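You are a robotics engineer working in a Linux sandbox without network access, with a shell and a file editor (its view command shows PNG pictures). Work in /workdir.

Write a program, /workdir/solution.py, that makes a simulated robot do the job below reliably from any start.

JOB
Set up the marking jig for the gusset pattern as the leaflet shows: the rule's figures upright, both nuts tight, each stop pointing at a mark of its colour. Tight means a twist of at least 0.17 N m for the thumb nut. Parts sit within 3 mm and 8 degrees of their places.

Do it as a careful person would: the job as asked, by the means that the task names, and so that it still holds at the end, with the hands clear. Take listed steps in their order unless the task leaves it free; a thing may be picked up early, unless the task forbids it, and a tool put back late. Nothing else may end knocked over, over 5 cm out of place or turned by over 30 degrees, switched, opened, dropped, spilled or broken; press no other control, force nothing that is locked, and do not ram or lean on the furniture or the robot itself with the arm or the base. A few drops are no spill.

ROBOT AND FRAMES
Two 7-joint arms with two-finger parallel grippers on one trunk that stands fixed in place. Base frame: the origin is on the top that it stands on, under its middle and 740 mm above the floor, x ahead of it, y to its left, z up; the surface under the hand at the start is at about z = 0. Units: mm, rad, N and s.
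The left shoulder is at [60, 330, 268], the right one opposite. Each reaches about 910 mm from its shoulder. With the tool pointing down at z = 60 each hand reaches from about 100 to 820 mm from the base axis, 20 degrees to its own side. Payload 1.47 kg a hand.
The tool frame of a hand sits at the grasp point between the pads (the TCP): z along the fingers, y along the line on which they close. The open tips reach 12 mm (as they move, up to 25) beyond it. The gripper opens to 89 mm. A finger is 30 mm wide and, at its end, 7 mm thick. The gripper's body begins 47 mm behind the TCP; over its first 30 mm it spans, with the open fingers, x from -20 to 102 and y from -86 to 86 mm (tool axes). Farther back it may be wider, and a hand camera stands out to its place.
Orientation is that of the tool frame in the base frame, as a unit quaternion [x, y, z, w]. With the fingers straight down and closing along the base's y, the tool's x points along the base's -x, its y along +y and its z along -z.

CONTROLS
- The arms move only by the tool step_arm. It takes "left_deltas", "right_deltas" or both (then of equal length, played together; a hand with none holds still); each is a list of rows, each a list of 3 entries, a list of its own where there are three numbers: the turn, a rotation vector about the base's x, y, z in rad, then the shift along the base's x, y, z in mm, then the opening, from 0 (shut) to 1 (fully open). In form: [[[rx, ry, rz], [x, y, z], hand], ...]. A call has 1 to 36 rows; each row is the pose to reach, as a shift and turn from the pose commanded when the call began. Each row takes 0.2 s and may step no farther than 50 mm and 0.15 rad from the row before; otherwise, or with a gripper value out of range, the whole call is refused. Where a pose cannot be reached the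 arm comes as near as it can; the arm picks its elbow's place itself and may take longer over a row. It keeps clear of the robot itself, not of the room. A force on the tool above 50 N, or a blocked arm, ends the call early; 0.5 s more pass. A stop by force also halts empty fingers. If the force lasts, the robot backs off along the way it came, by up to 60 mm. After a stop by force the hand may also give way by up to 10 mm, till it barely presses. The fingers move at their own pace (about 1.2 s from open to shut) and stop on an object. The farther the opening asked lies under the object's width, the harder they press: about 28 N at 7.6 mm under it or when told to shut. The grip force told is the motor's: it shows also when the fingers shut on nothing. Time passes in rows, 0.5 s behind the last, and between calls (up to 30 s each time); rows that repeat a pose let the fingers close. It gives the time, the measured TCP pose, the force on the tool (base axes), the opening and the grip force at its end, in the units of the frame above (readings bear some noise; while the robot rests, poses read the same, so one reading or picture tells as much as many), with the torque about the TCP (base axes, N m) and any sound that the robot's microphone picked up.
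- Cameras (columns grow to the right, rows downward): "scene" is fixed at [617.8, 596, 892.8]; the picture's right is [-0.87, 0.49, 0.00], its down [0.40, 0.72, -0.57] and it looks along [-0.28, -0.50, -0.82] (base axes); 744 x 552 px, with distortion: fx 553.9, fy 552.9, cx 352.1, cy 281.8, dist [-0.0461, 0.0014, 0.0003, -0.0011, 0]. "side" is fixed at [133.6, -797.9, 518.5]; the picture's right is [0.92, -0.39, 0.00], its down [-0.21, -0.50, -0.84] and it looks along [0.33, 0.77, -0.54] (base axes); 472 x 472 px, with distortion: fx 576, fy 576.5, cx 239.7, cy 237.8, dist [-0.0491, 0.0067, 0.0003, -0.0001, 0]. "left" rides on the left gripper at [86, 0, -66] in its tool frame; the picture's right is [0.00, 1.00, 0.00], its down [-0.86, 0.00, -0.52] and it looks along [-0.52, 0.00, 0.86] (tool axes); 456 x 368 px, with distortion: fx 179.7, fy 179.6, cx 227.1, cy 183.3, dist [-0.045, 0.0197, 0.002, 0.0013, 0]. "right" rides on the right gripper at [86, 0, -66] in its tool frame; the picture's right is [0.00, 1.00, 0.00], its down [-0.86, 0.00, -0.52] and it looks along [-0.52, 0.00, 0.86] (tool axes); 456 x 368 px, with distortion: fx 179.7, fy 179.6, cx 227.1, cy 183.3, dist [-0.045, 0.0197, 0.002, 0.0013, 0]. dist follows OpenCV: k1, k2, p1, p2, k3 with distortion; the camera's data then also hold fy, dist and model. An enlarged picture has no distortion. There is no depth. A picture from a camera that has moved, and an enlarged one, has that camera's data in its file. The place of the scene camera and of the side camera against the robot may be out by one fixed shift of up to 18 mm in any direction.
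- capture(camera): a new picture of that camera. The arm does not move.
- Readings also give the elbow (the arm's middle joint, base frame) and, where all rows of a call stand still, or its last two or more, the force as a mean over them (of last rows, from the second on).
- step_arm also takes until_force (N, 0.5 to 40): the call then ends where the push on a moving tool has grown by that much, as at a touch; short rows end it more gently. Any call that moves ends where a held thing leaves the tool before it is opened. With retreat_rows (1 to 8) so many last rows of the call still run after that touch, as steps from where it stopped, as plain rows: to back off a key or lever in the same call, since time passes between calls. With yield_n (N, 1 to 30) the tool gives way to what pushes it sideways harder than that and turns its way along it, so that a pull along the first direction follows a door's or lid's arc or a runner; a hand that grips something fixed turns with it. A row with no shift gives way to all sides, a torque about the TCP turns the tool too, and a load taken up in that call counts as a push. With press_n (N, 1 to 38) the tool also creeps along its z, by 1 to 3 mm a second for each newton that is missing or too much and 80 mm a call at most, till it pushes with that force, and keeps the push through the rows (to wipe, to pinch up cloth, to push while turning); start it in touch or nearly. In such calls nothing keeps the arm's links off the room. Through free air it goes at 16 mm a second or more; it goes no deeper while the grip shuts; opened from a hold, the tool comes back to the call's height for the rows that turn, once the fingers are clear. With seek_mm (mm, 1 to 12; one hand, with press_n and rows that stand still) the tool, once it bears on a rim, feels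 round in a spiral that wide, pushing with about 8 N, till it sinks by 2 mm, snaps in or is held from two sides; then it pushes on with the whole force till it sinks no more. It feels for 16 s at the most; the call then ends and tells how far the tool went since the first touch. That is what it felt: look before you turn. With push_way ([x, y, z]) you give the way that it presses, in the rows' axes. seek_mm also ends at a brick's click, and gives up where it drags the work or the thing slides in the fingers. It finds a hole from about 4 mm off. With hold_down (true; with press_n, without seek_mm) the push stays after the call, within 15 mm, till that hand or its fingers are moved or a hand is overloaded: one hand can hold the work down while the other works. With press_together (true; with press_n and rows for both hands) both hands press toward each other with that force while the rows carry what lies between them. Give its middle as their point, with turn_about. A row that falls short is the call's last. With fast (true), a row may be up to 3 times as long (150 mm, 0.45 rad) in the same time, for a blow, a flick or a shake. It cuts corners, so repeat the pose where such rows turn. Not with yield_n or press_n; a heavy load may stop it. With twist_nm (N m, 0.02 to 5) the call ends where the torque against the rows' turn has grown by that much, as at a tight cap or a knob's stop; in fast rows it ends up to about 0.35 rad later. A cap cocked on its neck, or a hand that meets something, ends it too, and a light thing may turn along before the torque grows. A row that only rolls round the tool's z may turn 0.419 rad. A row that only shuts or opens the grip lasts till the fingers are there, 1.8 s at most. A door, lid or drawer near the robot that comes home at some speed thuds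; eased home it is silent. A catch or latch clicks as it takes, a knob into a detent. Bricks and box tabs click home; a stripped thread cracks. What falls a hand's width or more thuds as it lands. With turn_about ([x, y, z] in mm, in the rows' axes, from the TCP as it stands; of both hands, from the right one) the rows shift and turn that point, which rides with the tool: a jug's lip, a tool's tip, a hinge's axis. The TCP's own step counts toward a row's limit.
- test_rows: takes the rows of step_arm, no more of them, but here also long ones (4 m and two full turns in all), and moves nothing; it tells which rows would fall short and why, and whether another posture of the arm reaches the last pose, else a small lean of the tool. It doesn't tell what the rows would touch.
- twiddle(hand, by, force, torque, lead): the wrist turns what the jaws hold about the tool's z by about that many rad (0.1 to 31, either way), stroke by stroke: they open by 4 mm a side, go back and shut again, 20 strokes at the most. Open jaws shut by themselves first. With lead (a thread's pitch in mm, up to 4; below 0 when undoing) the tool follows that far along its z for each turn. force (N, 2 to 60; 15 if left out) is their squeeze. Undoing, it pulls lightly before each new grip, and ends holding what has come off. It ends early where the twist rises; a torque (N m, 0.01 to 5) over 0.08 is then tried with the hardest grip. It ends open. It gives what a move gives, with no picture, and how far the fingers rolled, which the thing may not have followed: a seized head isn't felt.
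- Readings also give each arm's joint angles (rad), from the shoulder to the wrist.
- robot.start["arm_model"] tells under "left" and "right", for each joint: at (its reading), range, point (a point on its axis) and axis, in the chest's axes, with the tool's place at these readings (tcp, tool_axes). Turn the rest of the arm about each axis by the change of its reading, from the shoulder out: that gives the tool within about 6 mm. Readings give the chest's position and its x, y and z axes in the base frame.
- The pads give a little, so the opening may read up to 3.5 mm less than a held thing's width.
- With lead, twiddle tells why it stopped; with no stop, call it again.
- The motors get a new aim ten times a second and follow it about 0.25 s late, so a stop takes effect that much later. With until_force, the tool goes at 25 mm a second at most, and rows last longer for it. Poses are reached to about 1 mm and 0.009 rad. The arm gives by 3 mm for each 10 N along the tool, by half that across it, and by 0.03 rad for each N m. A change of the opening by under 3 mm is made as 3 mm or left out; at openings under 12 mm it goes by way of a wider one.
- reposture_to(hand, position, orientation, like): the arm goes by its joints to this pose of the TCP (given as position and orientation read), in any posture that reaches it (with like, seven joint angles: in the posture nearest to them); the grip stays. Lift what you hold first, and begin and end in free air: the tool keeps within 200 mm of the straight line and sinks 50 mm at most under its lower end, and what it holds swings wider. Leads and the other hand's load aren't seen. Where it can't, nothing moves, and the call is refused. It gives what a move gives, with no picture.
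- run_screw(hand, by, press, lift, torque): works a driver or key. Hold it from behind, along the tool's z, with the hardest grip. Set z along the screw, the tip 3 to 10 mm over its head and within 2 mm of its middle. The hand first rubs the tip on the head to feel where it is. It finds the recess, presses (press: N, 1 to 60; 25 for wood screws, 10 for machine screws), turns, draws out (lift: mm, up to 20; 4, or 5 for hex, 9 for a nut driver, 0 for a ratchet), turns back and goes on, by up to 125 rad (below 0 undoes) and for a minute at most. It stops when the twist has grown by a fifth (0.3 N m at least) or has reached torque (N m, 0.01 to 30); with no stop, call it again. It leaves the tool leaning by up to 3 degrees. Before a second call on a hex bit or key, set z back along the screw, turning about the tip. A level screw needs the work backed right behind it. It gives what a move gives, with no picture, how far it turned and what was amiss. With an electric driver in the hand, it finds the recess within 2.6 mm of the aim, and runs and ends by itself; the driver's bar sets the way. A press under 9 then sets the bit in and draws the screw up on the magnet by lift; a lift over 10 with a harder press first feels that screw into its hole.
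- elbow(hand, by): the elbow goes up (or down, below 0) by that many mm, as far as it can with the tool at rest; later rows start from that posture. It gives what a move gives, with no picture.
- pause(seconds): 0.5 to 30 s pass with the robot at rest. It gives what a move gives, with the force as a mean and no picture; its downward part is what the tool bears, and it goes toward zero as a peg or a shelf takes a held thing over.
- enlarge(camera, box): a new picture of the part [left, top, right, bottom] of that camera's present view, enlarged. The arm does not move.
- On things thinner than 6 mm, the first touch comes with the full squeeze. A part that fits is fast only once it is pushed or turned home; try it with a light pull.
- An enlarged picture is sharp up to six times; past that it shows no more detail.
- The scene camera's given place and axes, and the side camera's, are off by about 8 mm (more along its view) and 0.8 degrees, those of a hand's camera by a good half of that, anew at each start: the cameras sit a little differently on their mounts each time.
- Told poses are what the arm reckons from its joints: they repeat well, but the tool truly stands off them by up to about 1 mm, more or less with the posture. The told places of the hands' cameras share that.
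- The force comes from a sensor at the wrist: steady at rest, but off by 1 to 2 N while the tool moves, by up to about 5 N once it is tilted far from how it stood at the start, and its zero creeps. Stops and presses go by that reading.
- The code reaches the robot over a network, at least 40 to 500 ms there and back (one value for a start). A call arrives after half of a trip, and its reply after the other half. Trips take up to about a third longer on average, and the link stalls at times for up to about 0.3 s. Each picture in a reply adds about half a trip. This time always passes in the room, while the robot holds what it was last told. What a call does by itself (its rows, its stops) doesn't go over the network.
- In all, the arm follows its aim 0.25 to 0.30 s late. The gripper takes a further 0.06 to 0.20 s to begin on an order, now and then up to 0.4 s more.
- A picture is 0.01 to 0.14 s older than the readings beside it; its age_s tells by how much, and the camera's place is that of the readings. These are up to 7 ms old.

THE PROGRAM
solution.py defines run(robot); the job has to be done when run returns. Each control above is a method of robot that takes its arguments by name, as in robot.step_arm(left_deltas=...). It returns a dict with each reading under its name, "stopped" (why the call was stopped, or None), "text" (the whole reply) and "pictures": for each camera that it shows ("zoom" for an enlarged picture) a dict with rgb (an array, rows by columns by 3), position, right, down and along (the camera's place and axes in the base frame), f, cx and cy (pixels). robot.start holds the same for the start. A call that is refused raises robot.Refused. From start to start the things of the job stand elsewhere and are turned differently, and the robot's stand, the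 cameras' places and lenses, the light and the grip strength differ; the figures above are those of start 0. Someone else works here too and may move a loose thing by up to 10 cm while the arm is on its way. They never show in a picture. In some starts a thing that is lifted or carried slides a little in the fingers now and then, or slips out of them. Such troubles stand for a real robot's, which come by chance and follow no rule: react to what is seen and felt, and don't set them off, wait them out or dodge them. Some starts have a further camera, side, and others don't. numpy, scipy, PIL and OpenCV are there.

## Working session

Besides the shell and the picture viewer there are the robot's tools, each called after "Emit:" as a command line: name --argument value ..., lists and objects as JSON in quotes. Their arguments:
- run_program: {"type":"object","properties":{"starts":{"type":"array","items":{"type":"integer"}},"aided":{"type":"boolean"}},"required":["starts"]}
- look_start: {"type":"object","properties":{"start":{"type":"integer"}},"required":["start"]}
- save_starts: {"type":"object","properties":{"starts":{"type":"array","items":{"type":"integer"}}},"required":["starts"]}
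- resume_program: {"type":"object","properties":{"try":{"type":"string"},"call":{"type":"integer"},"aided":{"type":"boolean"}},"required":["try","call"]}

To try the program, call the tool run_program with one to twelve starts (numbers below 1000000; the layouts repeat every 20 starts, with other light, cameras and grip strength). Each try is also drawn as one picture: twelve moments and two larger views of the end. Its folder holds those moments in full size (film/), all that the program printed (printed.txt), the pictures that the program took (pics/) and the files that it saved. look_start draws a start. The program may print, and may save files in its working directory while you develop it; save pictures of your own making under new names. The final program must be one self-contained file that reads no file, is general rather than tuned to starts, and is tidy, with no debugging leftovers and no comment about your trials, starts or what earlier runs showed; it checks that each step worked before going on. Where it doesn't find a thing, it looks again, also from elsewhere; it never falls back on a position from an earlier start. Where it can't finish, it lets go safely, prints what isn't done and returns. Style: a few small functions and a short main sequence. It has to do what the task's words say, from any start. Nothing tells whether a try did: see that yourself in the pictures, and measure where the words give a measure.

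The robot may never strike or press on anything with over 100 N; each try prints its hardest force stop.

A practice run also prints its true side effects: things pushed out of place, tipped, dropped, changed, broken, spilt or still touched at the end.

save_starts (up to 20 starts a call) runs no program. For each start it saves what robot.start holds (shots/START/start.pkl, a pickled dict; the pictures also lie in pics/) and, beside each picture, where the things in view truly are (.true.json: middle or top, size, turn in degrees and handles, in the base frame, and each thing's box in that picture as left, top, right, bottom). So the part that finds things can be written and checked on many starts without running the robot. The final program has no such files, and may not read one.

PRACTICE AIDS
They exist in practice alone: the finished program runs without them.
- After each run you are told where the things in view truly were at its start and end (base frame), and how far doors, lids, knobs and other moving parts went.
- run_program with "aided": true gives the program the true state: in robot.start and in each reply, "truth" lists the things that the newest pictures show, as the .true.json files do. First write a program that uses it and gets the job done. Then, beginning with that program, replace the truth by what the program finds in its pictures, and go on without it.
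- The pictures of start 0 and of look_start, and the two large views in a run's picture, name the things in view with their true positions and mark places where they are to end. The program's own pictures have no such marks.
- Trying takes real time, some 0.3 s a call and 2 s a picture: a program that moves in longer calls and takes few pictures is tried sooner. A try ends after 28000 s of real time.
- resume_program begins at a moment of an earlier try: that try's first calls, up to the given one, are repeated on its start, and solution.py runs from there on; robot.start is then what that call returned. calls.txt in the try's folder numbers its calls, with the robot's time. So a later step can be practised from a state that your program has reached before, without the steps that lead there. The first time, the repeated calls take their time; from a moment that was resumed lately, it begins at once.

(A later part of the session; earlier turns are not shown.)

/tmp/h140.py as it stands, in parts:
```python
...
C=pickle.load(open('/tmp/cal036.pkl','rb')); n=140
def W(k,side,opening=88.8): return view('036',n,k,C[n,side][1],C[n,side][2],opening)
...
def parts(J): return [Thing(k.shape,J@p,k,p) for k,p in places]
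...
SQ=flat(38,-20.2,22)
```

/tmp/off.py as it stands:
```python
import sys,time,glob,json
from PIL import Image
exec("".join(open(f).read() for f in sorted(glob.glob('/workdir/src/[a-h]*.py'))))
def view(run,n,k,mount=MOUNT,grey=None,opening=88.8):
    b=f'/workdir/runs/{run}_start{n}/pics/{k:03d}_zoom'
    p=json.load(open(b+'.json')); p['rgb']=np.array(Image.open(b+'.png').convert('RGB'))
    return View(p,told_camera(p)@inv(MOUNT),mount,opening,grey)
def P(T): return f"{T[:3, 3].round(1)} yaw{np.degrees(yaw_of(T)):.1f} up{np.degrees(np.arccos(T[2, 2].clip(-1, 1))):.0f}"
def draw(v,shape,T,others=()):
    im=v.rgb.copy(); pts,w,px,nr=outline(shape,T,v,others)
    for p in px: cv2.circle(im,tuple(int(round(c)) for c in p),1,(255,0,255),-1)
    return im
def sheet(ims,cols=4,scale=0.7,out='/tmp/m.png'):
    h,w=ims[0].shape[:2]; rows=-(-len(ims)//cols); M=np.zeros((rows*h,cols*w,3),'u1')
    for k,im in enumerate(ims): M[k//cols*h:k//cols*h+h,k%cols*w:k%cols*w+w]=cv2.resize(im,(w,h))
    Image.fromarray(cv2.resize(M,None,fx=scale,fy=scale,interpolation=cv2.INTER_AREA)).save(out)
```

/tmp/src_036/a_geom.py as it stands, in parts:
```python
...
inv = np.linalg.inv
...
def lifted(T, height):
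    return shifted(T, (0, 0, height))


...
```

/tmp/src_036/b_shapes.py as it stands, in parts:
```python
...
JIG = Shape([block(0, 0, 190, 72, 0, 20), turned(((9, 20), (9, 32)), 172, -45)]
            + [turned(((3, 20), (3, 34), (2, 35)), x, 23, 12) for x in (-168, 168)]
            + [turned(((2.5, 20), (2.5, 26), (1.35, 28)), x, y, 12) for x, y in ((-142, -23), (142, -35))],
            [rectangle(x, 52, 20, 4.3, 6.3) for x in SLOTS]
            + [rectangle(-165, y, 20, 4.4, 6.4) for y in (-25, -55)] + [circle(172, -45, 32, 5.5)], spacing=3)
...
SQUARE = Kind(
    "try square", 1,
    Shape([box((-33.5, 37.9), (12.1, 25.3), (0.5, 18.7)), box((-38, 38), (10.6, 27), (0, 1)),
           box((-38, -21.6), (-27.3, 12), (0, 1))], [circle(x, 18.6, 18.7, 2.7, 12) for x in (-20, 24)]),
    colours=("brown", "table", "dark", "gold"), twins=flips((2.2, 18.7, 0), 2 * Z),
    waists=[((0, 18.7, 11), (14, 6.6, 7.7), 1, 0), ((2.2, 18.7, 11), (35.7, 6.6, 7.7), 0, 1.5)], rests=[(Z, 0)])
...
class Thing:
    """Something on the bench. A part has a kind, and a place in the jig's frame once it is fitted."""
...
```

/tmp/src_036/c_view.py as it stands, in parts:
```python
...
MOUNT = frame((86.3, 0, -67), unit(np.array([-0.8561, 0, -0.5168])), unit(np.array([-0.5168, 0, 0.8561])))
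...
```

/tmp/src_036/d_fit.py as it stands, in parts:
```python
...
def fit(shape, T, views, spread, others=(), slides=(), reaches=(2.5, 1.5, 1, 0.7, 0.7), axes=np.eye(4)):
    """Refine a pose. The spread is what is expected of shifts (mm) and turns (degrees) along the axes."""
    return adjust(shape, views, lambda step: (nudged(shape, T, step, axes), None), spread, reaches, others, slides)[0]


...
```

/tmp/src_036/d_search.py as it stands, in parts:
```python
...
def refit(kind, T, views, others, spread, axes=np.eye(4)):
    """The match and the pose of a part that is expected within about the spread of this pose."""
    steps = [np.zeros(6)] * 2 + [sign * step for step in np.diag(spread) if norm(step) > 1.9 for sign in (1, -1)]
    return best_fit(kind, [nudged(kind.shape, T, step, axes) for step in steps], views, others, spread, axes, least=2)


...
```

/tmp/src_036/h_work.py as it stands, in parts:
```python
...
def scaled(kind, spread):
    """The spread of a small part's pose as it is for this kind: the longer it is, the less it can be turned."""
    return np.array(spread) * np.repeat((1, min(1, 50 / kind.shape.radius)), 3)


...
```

```bash
cd /workdir; cat src/e_arm.py; sed -n 1,400p runs/036_start140/printed.txt | head -40; wc -l runs/036_start140/calls.txt; ls runs/036_start140 | head -20
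```

```text
# ---------------------------------------------------------------- one arm

OPEN = 88.8
NEAR = 7  # a waypoint counts as reached from this far off
DOWN = pose(turn=(0, np.pi, 0))


class Trouble(Exception):
    """A step did not go as planned."""


class JigMoved(Trouble):
    """The jig has to be found anew."""


def pointing_down(x, y, z, yaw=0.0):
    return flat(x, y, z, yaw) @ DOWN


def twist_between(A, B):
    """The part of the turn from A to B that is a roll about the tool's z."""
    x, y, z, w = Rotation.from_matrix(A[:3, :3].T @ B[:3, :3]).as_quat(canonical=True)
    return 2 * np.arctan2(z, w)


def other_way_round(twist):
    return twist - np.copysign(2 * np.pi, twist)


def between(A, B, twist, part):
    """The pose part of the way from A to B, with this much roll in all."""
    swing = turn_between(A @ flat(0, 0, 0, twist), B)
    T = pose(turn=swing * part) @ A @ flat(0, 0, 0, twist * part)
    T[:3, 3] = A[:3, 3] + part * (B[:3, 3] - A[:3, 3])
    return T


def rows_between(A, B, stride, twist=None):
    """Poses that lead straight from A to B, at most a stride apart."""
    twist = twist_between(A, B) if twist is None else twist
    swing = norm(turn_between(A @ flat(0, 0, 0, twist), B))
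    n = int(np.ceil(max(gap(A, B)[0] / stride, (abs(twist) + swing) / 0.145, 1)))
    return [between(A, B, twist, k / n) for k in range(1, n + 1)]


class Chain:
    """Kinematics of one arm."""

    def __init__(self, start, side):
        model = start["arm_model"][side]
        chest = pose(start["chest position"])
        self.at, self.range = np.array(model["at"]), np.array(model["range"])
        self.points, self.axes = apply(chest, model["point"]), unit(np.array(model["axis"]))
        self.tool = chest @ frame(model["tcp"], *unit(np.array(model["tool_axes"][1:])))
        self.shoulder, self.sense = self.points[0], np.sign(self.axes[0, 2])

    def forward(self, q):
        """The tool's pose, and a point and the direction of each joint's axis."""
        T, points, axes = np.eye(4), [], []
        for point, axis, angle in zip(self.points, self.axes, q - self.at):
            points.append(T[:3, :3] @ point + T[:3, 3])
            axes.append(T[:3, :3] @ axis)
            joint = pose(turn=axis * angle)
            joint[:3, 3] = point - joint[:3, :3] @ point
            T = T @ joint
        return T @ self.tool, np.array(points), np.array(axes)

    def solve(self, goal):
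        """Joints that reach the goal with the elbow up, or None if it is out of reach."""
        wrist = apply(goal, (0, 0, -250)) - self.shoulder
        if not 180 < norm(wrist) < 720:
            return None
        q = np.array([self.sense * np.arctan2(wrist[1], wrist[0]), 0.1, 0, 1.8, 0, 1.2, 0])
        q[6] = self.sense * twist_between(self.forward(q)[0], goal)
        for _ in range(30):
            T, points, axes = self.forward(q)
            miss = np.r_[(goal[:3, 3] - T[:3, 3]) / 300, turn_between(T, goal)]
            J = np.vstack([np.cross(axes, T[:3, 3] - points).T / 300, axes.T])
            rise = np.r_[np.cross(axes[:3], points[3] - points[:3])[:, 2] / 400, 0, 0, 0, 0] - 0.1 * q * np.eye(7)[2]
            swing = rise - inv(J.T @ J + 1e-6 * np.eye(7)) @ J.T @ J @ rise
            step = J.T @ inv(J @ J.T + 1e-3 * np.eye(6)) @ miss + swing
            q = q + step * min(1, 0.5 / (abs(step).max() + 1e-9))
            q[:6] = np.clip(q[:6], self.range[:6, 0] + 0.1, self.range[:6, 1] - 0.1)
            if abs(step).max() < 3e-3:
                break
        q[6] = (q[6] + np.pi) % (2 * np.pi) - np.pi
        return q if norm(miss) < 0.01 else None

    def twist_to(self, q, goal):
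        """The roll that leads from these joints to the goal without passing the wrist's stop."""
        start, end = self.forward(q)[0], self.solve(goal)
        short = twist_between(start, goal)
        halfway = start if end is None else self.forward((q + end) / 2)[0]
        return min(short, other_way_round(short), key=lambda twist: gap(between(start, goal, twist, 0.5), halfway)[1])


class Arm:
    """Moves one hand to poses in the base frame and takes its pictures."""

    def __init__(self, robot, side):
        self.robot, self.side, self.reply = robot, side, robot.start
        self.chain = Chain(robot.start, side)
        self.outward = np.sign(self.chain.shoulder[1])
        self.home = np.array([340, 230 * self.outward, 260])
        self.lens, self.mount, self.grey = robot.start["pictures"][side], MOUNT, None
        self.pose, self.asked, self.parked = self.measured(), OPEN, False
        self.camera_offset = (told_camera(self.lens) @ inv(MOUNT))[:3, 3] - self.pose[:3, 3]
        self.part, self.hold = None, None

    def ask(self, control, **arguments):
        try:
            return getattr(self.robot, control)(**arguments)
        except self.robot.Refused as refusal:
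            raise Trouble(f"the robot refused: {refusal}") from refusal

    def reading(self, name):
        return np.array(self.reply[f"{self.side}_{name}"])

    @property
    def opening(self):
        return float(self.reading("width"))

    def measured(self):
        return pose(self.reading("position"), Rotation.from_quat(self.reading("orientation")).as_rotvec())

    def distance_to(self, points):
        return norm(points[..., :2] - self.chain.shoulder[:2], axis=-1)

    def wrist(self, tool):
        """The frame of the wrist's housing, which stands out toward the shoulder."""
        inward = (self.chain.shoulder - tool[:3, 3]) * (1, 1, 0)
        return frame(tool[:3, 3], unit(np.cross(tool[:3, 2], inward)), tool[:3, 2])

    def reposture(self, goal, joints):
        """Go to the goal by the joints, in the posture that comes nearest to these."""
        position, orientation = goal[:3, 3].tolist(), Rotation.from_matrix(goal[:3, :3]).as_quat().tolist()
        with contextlib.suppress(Trouble):
            self.ask("reposture_to", hand=self.side, position=position, orientation=orientation, like=list(joints))
        self.settle()

    def go_home(self):
        """Rise above all that is on the bench and unwind the arm there."""
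        home = pointing_down(*self.home[:2], 330, np.pi)
        self.feel(lifted(self.pose, max(0, home[2, 3] - self.pose[2, 3])), 10, 10)
        if self.pose[2, 3] > 200:
            self.reposture(home, self.chain.solve(home).tolist())

    def raise_elbow(self):
        with contextlib.suppress(Trouble):
            self.ask("elbow", hand=self.side, by=300)
        self.parked = False
        self.settle()

    def settle(self):
        self.reply = self.ask("pause", seconds=0.5)
        self.pose = self.measured()

    def deltas(self, poses):
        """The rows for these poses; their turns run on past half a circle."""
        rows, turn = [], np.zeros(3)
        for T in poses:
            short = turn_between(self.pose, T)
            turn = short + 2 * np.pi * unit(short) * round((turn - short) @ unit(short) / (2 * np.pi))
            rows.append([turn.tolist(), (T[:3, 3] - self.pose[:3, 3]).tolist(), self.asked / OPEN])
        return {f"{self.side}_deltas": rows}

    def can_play(self, poses):
        every = -(-len(poses) // 36)
        with contextlib.suppress(Trouble):
            verdict = self.ask("test_rows", **self.deltas(poses[::-every][::-1]))
            return f"{self.side} hand would fall short" not in verdict
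        return False

    def play(self, poses, **options):
        """Go through the poses, one a row. False if the call was stopped or fell short."""
        self.parked = False
        for start in range(0, len(poses), 36):
            batch = poses[start:start + 36]
            self.reply = self.ask("step_arm", **self.deltas(batch), **options)
            self.pose = batch[-1]
            distance, angle = gap(self.pose, self.measured())
            if self.reply["stopped"] or distance > 4 or angle > 2:
                self.settle()
                return False
        return True

    def feel(self, goal, stride=5.0, force=5.0):
        """Go straight to the goal, but stop at a touch. Returns how far short of it the tool ends."""
        self.play(rows_between(self.pose, goal, stride), until_force=force)
        return gap(self.pose, goal)[0]

    def seek(self):
        """Feel around for the hole on whose rim the held part stands, and push the part into it."""
        self.play([self.pose], press_n=8, seek_mm=4, push_way=[0, 0, -1])
        self.settle()

    def grip(self, opening):
        self.asked = float(np.clip(opening, 0, OPEN))
        self.play([self.pose])

    def clamp(self, opening):
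        """Shut to this opening, and a little more if the fingers then press only weakly."""
        self.grip(opening)
        if self.reading("gripper_force") < 10:
            self.grip(opening - 3)

    def grips(self, width):
        return width - 3.8 < self.opening < width + 2 and self.reading("gripper_force") > 5

    def stroke(self, start, by, torque):
        """Roll back to the start, grip and screw on. True if the twist rose to the torque."""
        self.play(rows_between(self.pose, start, 5))
        self.reply = self.ask("twiddle", hand=self.side, by=float(by), lead=1.0, torque=torque)
        stopped, self.asked = self.reply["stopped"], self.opening
        self.settle()
        return "twist" in (stopped or "")

    def picture(self, box):
        picture = self.ask("enlarge", camera=self.side, box=[float(b) for b in box])["pictures"]["zoom"]
        self.pose = shifted(told_camera(picture) @ inv(MOUNT), -self.camera_offset)
        return View(picture, self.pose, self.mount, self.opening, self.grey)

    def zoom(self, point, radius):
        """An enlarged picture of what lies within the radius of a point."""
        local = apply(inv(self.pose @ self.mount), point)
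        size = np.array(self.lens["rgb"].shape[1::-1])
        half = size * np.clip(self.lens["f"] * radius * norm(local) / local[2] ** 2 / size[1], 1 / 12, 0.47)
        middle = np.clip((self.lens["cx"], self.lens["cy"]) + self.lens["f"] * local[:2] / local[2], half, size - half)
        return self.picture([*(middle - half), *(middle + half)])

    def tiles(self):
        """Four enlarged pictures that cover the camera's view."""
        size = np.array(self.lens["rgb"].shape[1::-1])
        corners = itertools.product((0.01, 0.47), (0.01, 0.25))
        return [self.picture([*(size * corner), *(size * np.add(corner, 0.52))]) for corner in corners]


Looking again: the fingers don't get around the nut.
Trying again: the fingers don't get around the pattern.
Looking again: the try square could not be fitted.
Looking again: the try square was not found.
Looking again: the try square was not found.
Not done: the try square was not found. Still to be fitted: pencil, try square, weight.
2191 runs/036_start140/calls.txt
calls.txt
film
film.png
pics
printed.txt
solution.py
```

```bash
cd /workdir; head -c 1200 runs/036_start140/calls.txt; echo; echo ...; cat /tmp/t2.py; grep -n "" runs/036_start140/calls.txt | sed -n '1480,1490p' | cut -c1-250; ls runs/036_start140/pics | wc -l
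```

```text
1 0.2 s test_rows
2 7.5 s step_arm
3 9.3 s reposture_to
4 10.7 s pause
5 11.0 s test_rows
6 13.8 s step_arm
7 14.1 s enlarge
8 14.6 s enlarge
9 15.1 s enlarge
10 15.6 s enlarge
11 16.1 s test_rows
12 23.4 s step_arm
13 25.6 s reposture_to
14 26.9 s pause
15 28.6 s elbow
16 29.9 s pause
17 30.2 s test_rows
18 35.2 s step_arm
19 35.5 s enlarge
20 35.9 s enlarge
21 36.4 s enlarge
22 36.9 s enlarge
23 38.9 s test_rows
24 42.6 s step_arm
25 42.9 s enlarge
26 43.3 s test_rows
27 47.8 s step_arm
28 48.1 s enlarge
29 48.6 s test_rows
30 52.2 s step_arm
31 52.6 s enlarge
32 53.1 s test_rows
33 57.5 s step_arm
34 57.8 s enlarge
35 58.8 s test_rows
36 66.5 s step_arm
37 71.1 s reposture_to
38 72.4 s pause
39 74.2 s elbow
40 75.5 s pause
41 75.8 s test_rows
42 82.7 s step_arm
43 82.9 s enlarge
44 83.4 s test_rows
45 87.1 s step_arm
46 87.5 s enlarge
47 88.0 s test_rows
48 92.4 s step_arm
49 92.7 s enlarge
50 93.2 s test_rows
51 96.8 s step_arm
52 98.1 s pause
53 98.4 s enlarge
54 102.2 s test_rows
55 108.7 s step_arm
56 109.1 s enlarge
57 109.5 s enlarge
58 109.9 s enlarge
59 110.3 s enlarge
60 110.8 s enlarge
61 111.2 s enlarge
62 111.7 s enlarge
63 112.2 s test_rows
64 117.1 s step_arm
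65 11
...
exec(open('/tmp/off.py').read())
import pickle
C=pickle.load(open('/tmp/cal036.pkl','rb')); n=140
def W(k,side,opening=88.8): return view('036',n,k,C[n,side][1],C[n,side][2],opening)
places=[(RULE,flat(0,23,20)),(NUT,flat(-168,23,23)),(NUT,flat(168,23,23)),(FENCE,flat(-165,-40,20)),(PATTERN,flat(0,-23,20))]
places+=[(k,flat(SLOTS[s-1],52,20)) for k,ss in zip(STOPS,((1,4,7),(2,9),(6,11))) for s in ss]
def parts(J): return [Thing(k.shape,J@p,k,p) for k,p in places]
PAL=dict(table=(70,90,130),pale=(200,200,200),cream=(255,245,190),wood=(170,130,90),dark=(30,30,30),brown=(100,50,20),red=(255,0,0),gold=(255,200,0),blue=(0,0,255),green=(0,200,0))
def classes(v): return np.array([PAL[n] for n in NAMES],'u1')[v.shades]
SQ=flat(38,-20.2,22)
ims=[]
for kj,k in ((827,837),(861,873),(890,900),(919,931),(948,960),(1038,1050)):
  for side in ('left','right'):
    J=C[n,side][0]; vj=W(kj,side,13); J=fit(JIG,J,[vj],(5,5,.7,.1,.1,1.5),parts(J),(8,4)); ej=edge_match(JIG,J,[vj],parts(J))
    v=W(k,side,24); o=parts(J)+[Thing(JIG,J)]
    m,T=refit(SQUARE,J@SQ,[v],o,scaled(SQUARE,(1.5,1.5,1,2,2,2)))
    print(k,side,'jig',P(J),round(ej,2),'sq',round(m,2),P(inv(J)@T),'off',round(offset(SQUARE,T,J@SQ),1),v.eye.round())
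    if side=='left': ims+=[draw(v,SQUARE.shape,T,o),classes(v)]
sheet(ims,4,0.8)
1480:1480 2822.6 s test_rows
1481:1481 2827.4 s step_arm
1482:1482 2828.7 s pause
1483:1483 2829.0 s enlarge
1484:1484 2829.4 s enlarge
1485:1485 2834.2 s test_rows
1486:1486 2838.7 s step_arm
1487:1487 2839.0 s enlarge
1488:1488 2839.4 s enlarge
1489:1489 2839.9 s enlarge
1490:1490 2840.4 s enlarge
1680
```

```bash
cd /workdir; cat src/g_plan.py
```

```text
# ---------------------------------------------------------------- choosing how to move a part

RISE, HOVER, PUSH = 45, 25, 28


@dataclass(eq=False)
class Grasp:
    """The tool's pose in a part's frame, the part's width there, and the opening to come and go with."""
    pose: np.ndarray
    width: float
    opening: float
    cost: float

    @property
    def hand(self):
        return hand_shape(self.opening, self.width + 5)


def with_play(T, width, cost):
    """A grasp with much and with little play between the open fingers and the part."""
    return [Grasp(T, width, width + play, cost + extra) for play, extra in ((11, 0), (6, 0.6))]


def ways_to_pinch(strip):
    """A strip is held by its edges: deep where there is room under it, else between the corners of leaning pads."""
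    width, ways = np.ptp(strip.shape.corners[:, 1]), []
    pinches = ((0, 0, strip.bite, 0), (0.7, 15, 1, 10), (-0.7, -15, 1, 10))
    for yaw, (lean, side, depth, cost) in itertools.product((0, np.pi), pinches):
        T = pointing_down(0, 0, -depth, yaw) @ pose(turn=(0, lean, 0)) @ pose((side, 0, -fingertip(width)))
        ways.append(with_play(T, width, cost))
    return ways


def grasps_on(waist, angle, sign):
    """The grasps that come at a waist from one side and cover enough of it with their pads, the firmest first."""
    middle, half, axis, cost = waist
    closing, u, v = np.roll(np.eye(3), -axis, 0)
    face = middle + np.array(list(itertools.product(np.linspace(-0.9, 0.9, 10), repeat=2))) @ (u, v) * half
    width, z = 2 * half[axis], np.cos(angle) * u + np.sin(angle) * v
    tip, extent, grasps = fingertip(width), abs(z) @ half, []
    depths = np.arange(max(extent + 2, 6), 5.3 - extent, -max(1.5, extent / 7))
    for depth, side in itertools.product(depths, (0, -6, 6, -12, 12)):
        T = frame(middle + z * (depth - tip), sign * closing, z) @ pose((side, 0, 0))
        local = apply(inv(T), face)
        cover = np.mean((abs(local[:, 0]) < 15) & (abs(local[:, 2] - tip + 21) < 19))
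        if cover > 0.2:
            grasps += with_play(T, width, cost + 2.5 * (1 - cover) ** 2 + 0.02 * abs(side) + 0.01 * (extent - depth))
    return sorted(grasps, key=lambda grasp: grasp.cost)


@functools.cache
def ways_to_hold(kind):
    """For each direction from which the fingers can take the kind, its grasps."""
    ways = ways_to_pinch(kind) if kind.bite else []
    for waist in kind.waists:
        signs = (1, -1) if kind.likeness == 1 or waist[2] == 2 else (1,)
        ways += [grasps_on(waist, angle, sign) for angle in np.radians(range(0, 360, 10)) for sign in signs]
    return [way for way in ways if way]


def lookout(tool):
    """Where the hand waits and looks before it goes to this pose."""
    return lifted(backed(tool, 55), 60)


class Stance:
    """A way of holding a part at one pose, and what that costs in strain and in lack of room."""

    def __init__(self, part, way, T, space, slack, cost, place=None):
        self.part, self.way, self.pose, self.space, self.place = part, way, T, space, place
        self.slack, self.cost, self.tool, self.strains, self.squeezes = slack, cost, T @ way[0].pose, {}, {}

    def strain(self, arm):
        if arm not in self.strains:
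            cost = strain(arm, self.tool, self.space) + 0.1 * arm.parked
            self.strains[arm] = max(cost, strain(arm, lookout(self.tool), self.space)) if cost < np.inf else cost
        return self.strains[arm]

    def likeness(self, other):
        """1 for stances in which the tool stands the same, down to 0 for those that differ much."""
        same_place = norm(self.tool[:3, 3] - other.tool[:3, 3]) < 60
        return same_place * max(0, (self.tool[:3, :3] * other.tool[:3, :3]).sum() - 2)

    def passage(self, grasp):
        """Poses that the tool passes in coming and going."""
        tool = lifted(self.pose, self.slack) @ grasp.pose
        return [tool, backed(tool, 12), backed(tool, 35), lifted(tool, 20), lookout(tool)]

    def tightness(self, grasp):
        if grasp not in self.squeezes:
            least = 3.5
            for T in self.passage(grasp):
                least = self.space.clearance(grasp.hand, T, least, 0.7) if least > 0.7 else least
            self.squeezes[grasp] = 0.3 * (3.5 - least) ** 2 if least > 0.7 else np.inf
        return self.squeezes[grasp]


@dataclass
class End:
    """A pose to bring a part to, how far above it the part may be let go, a cost, and the place if it is on the jig."""
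    pose: np.ndarray
    slack: float
    cost: float = 0.0
    place: np.ndarray = None


@dataclass
class Leg:
    """One move of a part by one hand."""
    arm: Arm
    grasp: Grasp
    take: Stance
    give: Stance


def uprightness(up):
    """0 for a part that stands upright, 1 for one that lies, 2 for one that is upside down."""
    return round(np.arccos(np.clip(up[2], -1, 1)) / (np.pi / 2))


def leaning_strain(bench, space, spot, heading):
    """How awkward it is at best to lean over a spot from this heading, as a hand must to set a part upright."""
    costs = [9]
    for arm, roll in itertools.product(bench.arms, (0, np.pi)):
        tool = pointing_down(*spot, heading) @ pose(turn=(0, 0.8, 0)) @ flat(0, 0, -45, roll)
        if min(costs) > 0 and space.clearance(hand_shape(30), tool, 5) >= 5:
            costs.append(max(strain(arm, T, space) for T in (tool, lookout(tool))))
    return min(costs)


def resting_poses(bench, part, next_arm):
    """Ends for putting the part aside on clear bench, where the next arm can take it up."""
    well_inside = bench.top & np.roll(bench.top, 40, 1) & np.roll(bench.top, -40, 1)
    spots = PLAN[::10, ::10][well_inside[::10, ::10]] * (1, 1, 0.3)
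    room = bench.room_at(spots)
    costs = np.where(room > part.shape.radius + 12, (np.maximum(0, 130 - room) / 70) ** 2, np.inf)
    costs += norm(spots - part.centre, axis=1) / 600
    costs += np.maximum(0, 260 - spots[:, 0]) / 50
    for arm in (bench.handiest_arm(part.centre), next_arm):
        costs += np.maximum(0, abs(arm.distance_to(spots) - 400) - 70) / 80
    found, before, space = [], uprightness(part.pose[2]), Space(bench.things(part))
    headings = np.radians(range(0, 360, 30))
    while len(found) < 48 * len(part.kind.rests) and costs.min() < np.inf:
        spot, cost = spots[costs.argmin()], costs.min() + 3.5 + 3 * part.moves
        costs[norm(spots - spot, axis=1) < 110] = np.inf
        strains = [leaning_strain(bench, space, spot, heading) for heading in headings]
        for (up, drop), yaw in itertools.product(part.kind.rests, headings):
            R = flat(0, 0, 0, yaw) @ standing_on(up)
            T = shifted(R, (*(spot - apply(R, part.shape.centre))[:2], -apply(R, part.shape.corners)[:, 2].min()))
            x, y, _ = apply(R, Z if uprightness(up) < 2 else -Y)
            next_strain = strains[round(np.arctan2(y, x) / headings[1])] * (uprightness(up) > 0)
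            no_gain = (3 + 3 * before + 5 * part.moves) * (uprightness(up) >= before)
            found.append(End(T, drop, cost + 3 * uprightness(up) + no_gain + next_strain))
    return found


def pairings(bench, part, ends):
    """Stances for taking the part and for giving it up at one of the ends, paired, with the cost of their leaning."""
    kind, crowded, free = part.kind, Space(bench.things()), Space(bench.things(part))
    ups, steepest = np.reshape([end.pose[2, :3] for end in ends], (-1, 3)), max(kind.lean, 62)
    for way in ways_to_hold(kind):
        tool, takes, gives = way[0].pose, [], []
        for T in (part.pose @ turn for turn in kind.turns):
            if lean_of(T @ tool) < steepest:
                takes.append(Stance(part, way, T, crowded, kind.slack[0], 1.2 * (lean_of(T @ tool) / 45) ** 2))
        for end in itertools.compress(ends, (ups @ tool[:3, 2] < -np.cos(np.radians(steepest))) & bool(takes)):
            lean, camera_down = lean_of(end.pose @ tool), max(0, -(end.pose @ tool)[2, 0])
            if end.place is None:
                gives.append(Stance(part, way, end.pose, free, end.slack, end.cost + (lean / 45) ** 2))
            elif lean <= kind.lean:
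                cost = 2 * (lean / 45) ** 2 + 1.5 * camera_down
                gives.append(Stance(part, way, end.pose, free, end.slack, cost, end.place))
        yield from ((take.cost + give.cost, take, give) for take in takes for give in gives)


def ranked(bench, jobs):
    """The pairings for some jobs, each a part with its possible ends, the cheapest first."""
    return sorted((pair for part, ends in jobs for pair in pairings(bench, part, ends)), key=first)


def cheapest(pairs, arms, refused):
    """The leg that costs least; it costs more to stand much as the arm has already failed to."""
    best, least = None, np.inf
    for (base, take, give), arm in itertools.product(pairs, arms):
        if base >= least:
            break
        for stance in (take, give):
            if base < least:
                base += stance.strain(arm) + 3 * sum(stance.likeness(other) for who, other in refused if who is arm)
        for grasp in take.way:
            cost = base + grasp.cost
            if cost >= least:
                break
            for stance in (take, give):
                cost += stance.tightness(grasp) if cost < least else 0
            if cost < least:
                best, least = Leg(arm, grasp, take, give), cost
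    return best


def out_of_reach(bench, leg):
    """The stance that the arm can't get to along a free way, if there is one."""
    arm, part = leg.arm, leg.take.part
    take, give = leg.take.pose @ leg.grasp.pose, leg.give.pose @ leg.grasp.pose
    make_way(bench, arm)
    arm.asked, taking, joints = leg.grasp.opening, [backed(take, 35), take], arm.chain.solve(take)
    if joints is None or not way_to(bench, arm, lookout(take), taking):
        return leg.take
    start, end = lifted(take, RISE), lifted(give, part.kind.entry + HOVER)
    carries = routes(bench, arm, start, end, arm.chain.twist_to(joints, end), part, inv(leg.grasp.pose))
    for rows in itertools.islice(carries, 3):
        if way_to(bench, arm, lookout(take), taking + rows + [give, lookout(give)]):
            return None
    return leg.give


def choose_leg(bench, jobs):
    """The best leg for one of the jobs that its arm can reach; None if there is none."""
    pairs, refused = ranked(bench, jobs), list(bench.setbacks)
    for _ in range(50):
        leg = cheapest(pairs, bench.arms, refused)
        stance = leg and out_of_reach(bench, leg)
        if not stance:
            return leg
        stance.strains[leg.arm] = np.inf
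        refused.append((leg.arm, stance))
    return None


def in_the_way(bench, kind, jobs):
    """The loose parts of other kinds that block the leg which would be best without them."""
    others = [part for part in bench.parts if part.place is None and part.kind not in (kind, RULE, PATTERN, PENCIL)]
    cleared = copy.copy(bench)
    cleared.parts = [part for part in bench.parts if part not in others]
    leg = cheapest(ranked(cleared, jobs), bench.arms, bench.setbacks)
    passage = leg.take.passage(leg.grasp) + leg.give.passage(leg.grasp) if leg else []
    return [part for part in others if any(Space([part]).clearance(leg.grasp.hand, T, 3) < 3 for T in passage)]


def plan_move(bench, kind, place):
    """A leg that fits a part of this kind, or turns it, passes it on or clears its way; None if there is none."""
    goal = bench.jig.pose @ place
    next_arm = bench.handiest_arm(goal[:3, 3])
    seats = [End(goal @ turn, kind.slack[1], place=place @ turn) for turn in kind.turns]
    jobs = [(part, seats + resting_poses(bench, part, next_arm)) for part in bench.loose(kind)]
    return choose_leg(bench, jobs) or choose_leg(
        bench, [(part, resting_poses(bench, part, next_arm)) for part in in_the_way(bench, kind, jobs)])


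def pushes(bench, part):
    """Ways for shut fingers to push a part a little: how crowded it ends up, the tool's start, and the shift."""
    own, free, hand = Space([part]), Space(bench.things(part)), hand_shape(0)
    heights = apply(part.pose, part.shape.corners)[:, 2]
    around = np.vstack([circle(*part.centre[:2], heights.min() + 11, part.shape.radius + r) for r in (0, 12, 30)])
    for heading in np.radians(range(0, 360, 15)):
        shift = apply(flat(0, 0, 0, heading), PUSH * X)
        if any(free.clearance(part.shape, shifted(part.pose, s * shift + 3 * Z), 0) < -2 for s in (0.5, 1)):
            continue
        crowding = np.mean(bench.room_at(around + shift, part) < 8)
        for roll, lean, depth in itertools.product(np.arange(4) * np.pi / 2, (0 * X, X, -X, Y, -Y), (0.7, 0.35)):
            tip = pointing_down(*part.centre[:2], heights.max() - depth * np.ptp(heights), heading + roll)
            start = backed(tip @ pose(turn=0.4 * lean), fingertip(0))
            while own.clearance(hand, start, 3) < 3:
                start = shifted(start, -0.06 * shift)
            passage = [shifted(start, s * shift) for s in (0, 0.5, 1)] + [backed(start, 35), lookout(start)]
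            if all(free.clearance(hand, T, 2, 2) >= 2 for T in passage):
                yield crowding + 0.02 * (norm(lean) - depth), start, shift


def plan_push(bench, kind):
    """An arm, a part of this kind, and where and how far the arm can push it into more room."""
    space, options = Space(bench.things()), []
    for part in bench.loose(kind) if kind.rests else []:
        for (crowding, start, shift), arm in itertools.product(pushes(bench, part), bench.arms):
            options.append((20 * crowding + strain(arm, start, space), arm, part, start, shift))
    for cost, arm, part, start, shift in sorted(options, key=first)[:20]:
        if cost < np.inf:
            make_way(bench, arm)
            arm.asked = 0
            if way_to(bench, arm, lookout(start), [start, shifted(start, shift)]):
                return arm, part, start, shift
    raise Trouble(f"no grasp reaches the {kind.name}")
```

```bash
cd /workdir; cat > /tmp/t3.py <<'E'
exec(open('/tmp/h140.py').read())
calls=[l.split() for l in open('/workdir/runs/036_start140/calls.txt')]
k=-1; rows=[]
import os
names=sorted(os.listdir('/workdir/runs/036_start140/pics'))
print(names[:14])
pic=0
for c in calls:
    if c[3]=='enlarge': pic+=1
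    rows.append((int(c[0]),float(c[1]),c[3],pic))
for r in rows:
    if 822<=r[3]<=902:
        s=''
        if r[2]=='enlarge':
            try:
                v=W(r[3],'left'); s=P(v.tool)+f' f{v.f:.0f}'
            except Exception as e: s=str(e)[:40]
        print(r,s)
E
export OMP_NUM_THREADS=1 OPENBLAS_NUM_THREADS=1; python3 /tmp/t3.py
```

```text
['000_left.json', '000_left.png', '000_right.json', '000_right.png', '000_scene.json', '000_scene.png', '000_side.json', '000_side.png', '009_zoom.json', '009_zoom.png', '010_zoom.json', '010_zoom.png', '011_zoom.json', '011_zoom.png']
(2156, 3955.0, 'enlarge', 822) [Errno 2] No such file or directory: '/w
(2157, 3955.4, 'enlarge', 823) [398.2 -19.2  57.4] yaw-90.0 up179 f308
(2158, 3955.9, 'test_rows', 823) 
(2159, 3960.8, 'step_arm', 823) 
(2160, 3961.1, 'enlarge', 824) [398.3 -19.2  57.4] yaw-90.0 up179 f187
(2161, 3961.5, 'enlarge', 825) [Errno 2] No such file or directory: '/w
(2162, 3962.0, 'test_rows', 825) 
(2163, 3966.8, 'step_arm', 825) 
(2164, 3967.2, 'enlarge', 826) [398.6 -19.2  56.9] yaw-90.0 up179 f307
(2165, 3967.6, 'enlarge', 827) [398.5 -19.3  56.9] yaw-90.0 up179 f187
(2166, 3972.2, 'test_rows', 827) 
(2167, 3979.9, 'step_arm', 827) 
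(2168, 3983.2, 'reposture_to', 827) 
(2169, 3984.5, 'pause', 827) 
(2170, 3986.2, 'elbow', 827) 
(2171, 3987.5, 'pause', 827) 
(2172, 3987.8, 'test_rows', 827) 
(2173, 3993.9, 'step_arm', 827) 
(2174, 3994.2, 'enlarge', 828) [Errno 2] No such file or directory: '/w
(2175, 3994.6, 'enlarge', 829) [Errno 2] No such file or directory: '/w
(2176, 3995.1, 'enlarge', 830) [Errno 2] No such file or directory: '/w
(2177, 3995.5, 'test_rows', 830) 
(2178, 4000.4, 'step_arm', 830) 
(2179, 4000.7, 'enlarge', 831) [Errno 2] No such file or directory: '/w
(2180, 4001.1, 'enlarge', 832) [Errno 2] No such file or directory: '/w
(2181, 4001.5, 'enlarge', 833) [Errno 2] No such file or directory: '/w
(2182, 4002.1, 'test_rows', 833) 
(2183, 4007.0, 'step_arm', 833) 
(2184, 4008.3, 'pause', 833) 
(2185, 4008.6, 'enlarge', 834) [Errno 2] No such file or directory: '/w
(2186, 4009.0, 'enlarge', 835) [Errno 2] No such file or directory: '/w
(2187, 4009.5, 'enlarge', 836) [Errno 2] No such file or directory: '/w
(2188, 4019.2, 'test_rows', 836) 
(2189, 4022.9, 'step_arm', 836) 
(2190, 4024.0, 'reposture_to', 836) 
(2191, 4025.3, 'pause', 836) 
```

```bash
cd /workdir; cat > /tmp/t3.py <<'E'
exec(open('/tmp/h140.py').read())
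import os
calls=[l.split() for l in open('/workdir/runs/036_start140/calls.txt')]
zs=sorted(int(f.split('_')[0]) for f in os.listdir('/workdir/runs/036_start140/pics') if f.endswith('zoom.png'))
en=[c for c in calls if c[3]=='enlarge']
print(len(zs),len(en))
M={int(c[0]):z for c,z in zip(en,zs)}
for c in calls:
    i=int(c[0]); 
    near=[z for j,z in M.items() if abs(j-i)<12]
    if near and 822<=min(near) and max(near)<=905:
        s=''
        if i in M:
            v=W(M[i],'left'); s=f'{M[i]} '+P(v.tool)+f' f{v.f:.0f}'
        print(*c,s)
E
export OMP_NUM_THREADS=1 OPENBLAS_NUM_THREADS=1; python3 /tmp/t3.py
```

```text
836 836
774 1649.4 s pause 
775 1650.9 s step_arm 
776 1653.3 s step_arm 
777 1655.0 s step_arm 
778 1655.3 s enlarge 837 [400.1 -20.8 164. ] yaw-90.0 up180 f613
779 1657.3 s test_rows 
780 1657.7 s test_rows 
781 1658.0 s test_rows 
782 1660.1 s step_arm 
783 1660.4 s enlarge 842 [398.6 -20.4 164.5] yaw-90.0 up178 f604
784 1665.0 s step_arm 
785 1665.3 s enlarge 845 [398.5 -20.1  84.6] yaw-90.0 up178 f414
786 1669.8 s step_arm 
787 1671.5 s step_arm 
788 1674.2 s step_arm 
789 1674.5 s test_rows 
790 1676.6 s step_arm 
791 1676.8 s enlarge 851 [397.4 -16.9  74.7] yaw-90.0 up180 f301
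792 1677.7 s enlarge 852 [397.4 -16.9  74.5] yaw-89.9 up180 f199
793 1679.6 s step_arm 
794 1679.9 s enlarge 854 [398.1 -17.6  56.8] yaw-89.9 up180 f305
795 1680.7 s enlarge 855 [398.3 -17.7  56.9] yaw-89.9 up180 f187
796 1682.0 s step_arm 
797 1682.4 s enlarge 857 [398.1 -18.5  56.6] yaw-89.9 up180 f307
798 1683.2 s enlarge 858 [398.  -18.5  56.7] yaw-89.9 up180 f187
799 1684.5 s step_arm 
800 1684.8 s enlarge 860 [399.6 -18.3  56.4] yaw-90.4 up180 f305
801 1685.6 s enlarge 861 [399.5 -18.3  56.3] yaw-90.4 up180 f187
802 1686.9 s step_arm 
803 1689.0 s step_arm 
804 1690.3 s pause 
805 1691.6 s pause 
806 1692.8 s step_arm 
807 1694.1 s pause 
808 1695.2 s step_arm 
809 1696.4 s pause 
810 1697.9 s step_arm 
811 1700.2 s step_arm 
812 1701.8 s step_arm 
813 1702.2 s enlarge 873 [400.4 -20.7 164.9] yaw-90.0 up179 f608
814 1704.2 s test_rows 
815 1704.5 s test_rows 
816 1704.8 s test_rows 
817 1706.8 s step_arm 
818 1707.2 s enlarge 878 [400.2 -19.6 163.6] yaw-89.5 up179 f605
819 1711.7 s step_arm 
820 1712.0 s enlarge 880 [400.1 -20.5  83.8] yaw-90.0 up180 f414
821 1716.5 s step_arm 
822 1718.1 s step_arm 
823 1720.7 s step_arm 
824 1721.1 s test_rows 
825 1723.2 s step_arm 
826 1723.5 s enlarge 886 [397.9 -17.2  74.3] yaw-90.0 up180 f301
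827 1724.3 s enlarge 887 [397.9 -17.2  74.3] yaw-90.0 up180 f199
828 1726.2 s step_arm 
829 1726.5 s enlarge 889 [398.6 -18.2  55.7] yaw-89.5 up180 f303
830 1727.3 s enlarge 890 [398.7 -18.2  55.7] yaw-89.5 up180 f187
831 1729.3 s step_arm 
832 1730.6 s pause 
833 1731.7 s step_arm 
834 1733.0 s pause 
835 1734.1 s step_arm 
836 1735.3 s pause 
```

```bash
cd /workdir; cat > /tmp/t4.py <<'E'
exec(open('/tmp/h140.py').read())
J0=C[n,'left'][0]; print('J0',P(J0), 'mount', P(inv(MOUNT)@C[n,'left'][1]))
ims=[]
for kh,kj,op in ((842,None,24),(845,None,24),(851,852,11),(854,855,11),(857,858,11),(860,861,11),(873,None,24),(878,None,24),(880,None,24),(886,887,11),(889,890,11),(900,None,24)):
    v=W(kh,'left',op)
    if kj:
        vj=W(kj,'left',op); J=fit(JIG,J0,[v,vj],(5,5,.7,.1,.1,1.5),parts(J0),(8,4))
        z=v.tool[2,3]-56.5+6
        o=parts(J)+[Thing(JIG,J)]
        res=[]
        for dz in (-4,0,4):
            m,T=refit(SQUARE,lifted(J@SQ,z+dz),[v],o,scaled(SQUARE,(2,.5,2,1,2,1)),v.tool)
            res.append((m,T)); print('   ',kh,dz,'jig',P(J),'sq',round(m,2),P(inv(J)@T),'hold',P(inv(v.tool)@T))
        m,T=max(res,key=first)
    else:
        J=fit(JIG,J0,[v],(5,5,.7,.1,.1,1.5),parts(J0),(8,4));o=parts(J)+[Thing(JIG,J)]
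        m,T=refit(SQUARE,J0@SQ,[v],o,scaled(SQUARE,(2,2,1.5,1,1,3)))
        print(kh,'jig',P(J),'sq',round(m,2),P(inv(J)@T),'abs',P(T))
    ims.append(draw(v,SQUARE.shape,T,o))
sheet(ims,4,0.9)
E
export OMP_NUM_THREADS=1 OPENBLAS_NUM_THREADS=1; python3 /tmp/t4.py
```

```text
J0 [399.9  20.9   0. ] yaw-90.0 up0 mount [1.  8.  2.3] yaw-0.3 up0
842 jig [399.5  21.2  -0. ] yaw-89.9 up0 sq 0.79 [ 41.  -17.6  21.6] yaw-0.2 up0 abs [382.  -19.9  21.6] yaw-90.1 up0
845 jig [399.5  21.2   0. ] yaw-89.9 up0 sq 0.77 [ 40.7 -17.3  22.1] yaw-0.3 up0 abs [382.2 -19.5  22.1] yaw-90.2 up0
    851 -4 jig [399.2  21.2   0. ] yaw-90.0 up0 sq 0.83 [ 36.5 -20.5  45.7] yaw-0.3 up1 hold [-1.6 18.8 28.9] yaw0.3 up179
    851 0 jig [399.2  21.2   0. ] yaw-90.0 up0 sq 0.83 [ 36.6 -20.5  46. ] yaw-0.4 up0 hold [-1.5 18.8 28.6] yaw0.4 up180
    851 4 jig [399.2  21.2   0. ] yaw-90.0 up0 sq 0.81 [ 37.9 -20.3  47.8] yaw0.1 up1 hold [-0.2 18.6 26.8] yaw-0.1 up179
    854 -4 jig [3.993e+02 2.110e+01 1.000e-01] yaw-89.9 up0 sq 0.78 [ 37.2 -20.4  27.6] yaw0.1 up1 hold [-1.7 19.1 29.1] yaw-0.1 up179
    854 0 jig [3.993e+02 2.110e+01 1.000e-01] yaw-89.9 up0 sq 0.79 [ 37.3 -20.4  27.8] yaw0.0 up0 hold [-1.6 19.1 28.8] yaw-0.0 up179
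    854 4 jig [3.993e+02 2.110e+01 1.000e-01] yaw-89.9 up0 sq 0.78 [ 40.1 -19.9  31.1] yaw-0.0 up1 hold [ 1.2 18.7 25.6] yaw0.0 up179
    857 -4 jig [399.5  21.3  -0. ] yaw-90.0 up0 sq 0.78 [ 38.3 -20.4  27.4] yaw0.1 up1 hold [-1.8 19.  29.2] yaw-0.0 up179
    857 0 jig [399.5  21.3  -0. ] yaw-90.0 up0 sq 0.79 [ 38.7 -20.5  28. ] yaw0.0 up0 hold [-1.4 19.  28.7] yaw0.0 up179
    857 4 jig [399.5  21.3  -0. ] yaw-90.0 up0 sq 0.77 [ 40.9 -20.1  30.4] yaw-0.2 up1 hold [ 0.8 18.7 26.2] yaw0.2 up180
    860 -4 jig [ 3.996e+02  2.090e+01 -2.000e-01] yaw-89.9 up0 sq 0.75 [ 37.3 -19.5  27.2] yaw0.2 up1 hold [-1.7 19.6 29.3] yaw-0.7 up179
    860 0 jig [ 3.996e+02  2.090e+01 -2.000e-01] yaw-89.9 up0 sq 0.76 [ 37.4 -19.5  27.4] yaw0.1 up1 hold [-1.6 19.6 29.1] yaw-0.6 up179
    860 4 jig [ 3.996e+02  2.090e+01 -2.000e-01] yaw-89.9 up0 sq 0.72 [ 40.  -19.6  30.4] yaw0.3 up0 hold [ 1.  19.7 26.1] yaw-0.8 up180
873 jig [399.4  21.2  -0. ] yaw-89.9 up0 sq 0.81 [ 41.4 -18.4  21.4] yaw0.2 up0 abs [381.  -20.1  21.4] yaw-89.8 up0
878 jig [3.995e+02 2.100e+01 1.000e-01] yaw-89.9 up0 sq 0.8 [ 41.2 -18.4  21.4] yaw0.2 up0 abs [381.2 -20.2  21.5] yaw-89.7 up0
880 jig [3.995e+02 2.120e+01 1.000e-01] yaw-90.0 up0 sq 0.77 [ 40.9 -18.5  21.4] yaw-0.2 up0 abs [380.9 -19.8  21.5] yaw-90.1 up0
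    886 -4 jig [399.6  21.1   0. ] yaw-90.0 up0 sq 0.82 [ 37.  -20.6  46. ] yaw-0.3 up1 hold [-1.3 18.9 28.2] yaw0.3 up179
    886 0 jig [399.6  21.1   0. ] yaw-90.0 up0 sq 0.82 [ 37.5 -20.5  46.6] yaw-0.3 up0 hold [-0.8 18.9 27.7] yaw0.3 up180
    886 4 jig [399.6  21.1   0. ] yaw-90.0 up0 sq 0.82 [ 38.4 -20.3  48.1] yaw-0.0 up1 hold [ 0.1 18.6 26.1] yaw0.0 up179
    889 -4 jig [3.995e+02 2.090e+01 1.000e-01] yaw-89.9 up0 sq 0.78 [ 37.5 -20.2  26.9] yaw0.4 up1 hold [-2.  19.2 28.8] yaw-0.0 up179
    889 0 jig [3.995e+02 2.090e+01 1.000e-01] yaw-89.9 up0 sq 0.79 [ 38.2 -20.2  27.9] yaw0.3 up1 hold [-1.2 19.2 27.7] yaw0.1 up180
    889 4 jig [3.995e+02 2.090e+01 1.000e-01] yaw-89.9 up0 sq 0.79 [ 40.6 -19.7  30.2] yaw0.3 up1 hold [ 1.2 18.7 25.4] yaw0.1 up179
900 jig [3.995e+02 2.120e+01 2.000e-01] yaw-89.9 up0 sq 0.81 [ 42.2 -18.4  21.2] yaw-0.2 up0 abs [381.1 -21.   21.4] yaw-90.1 up0
```

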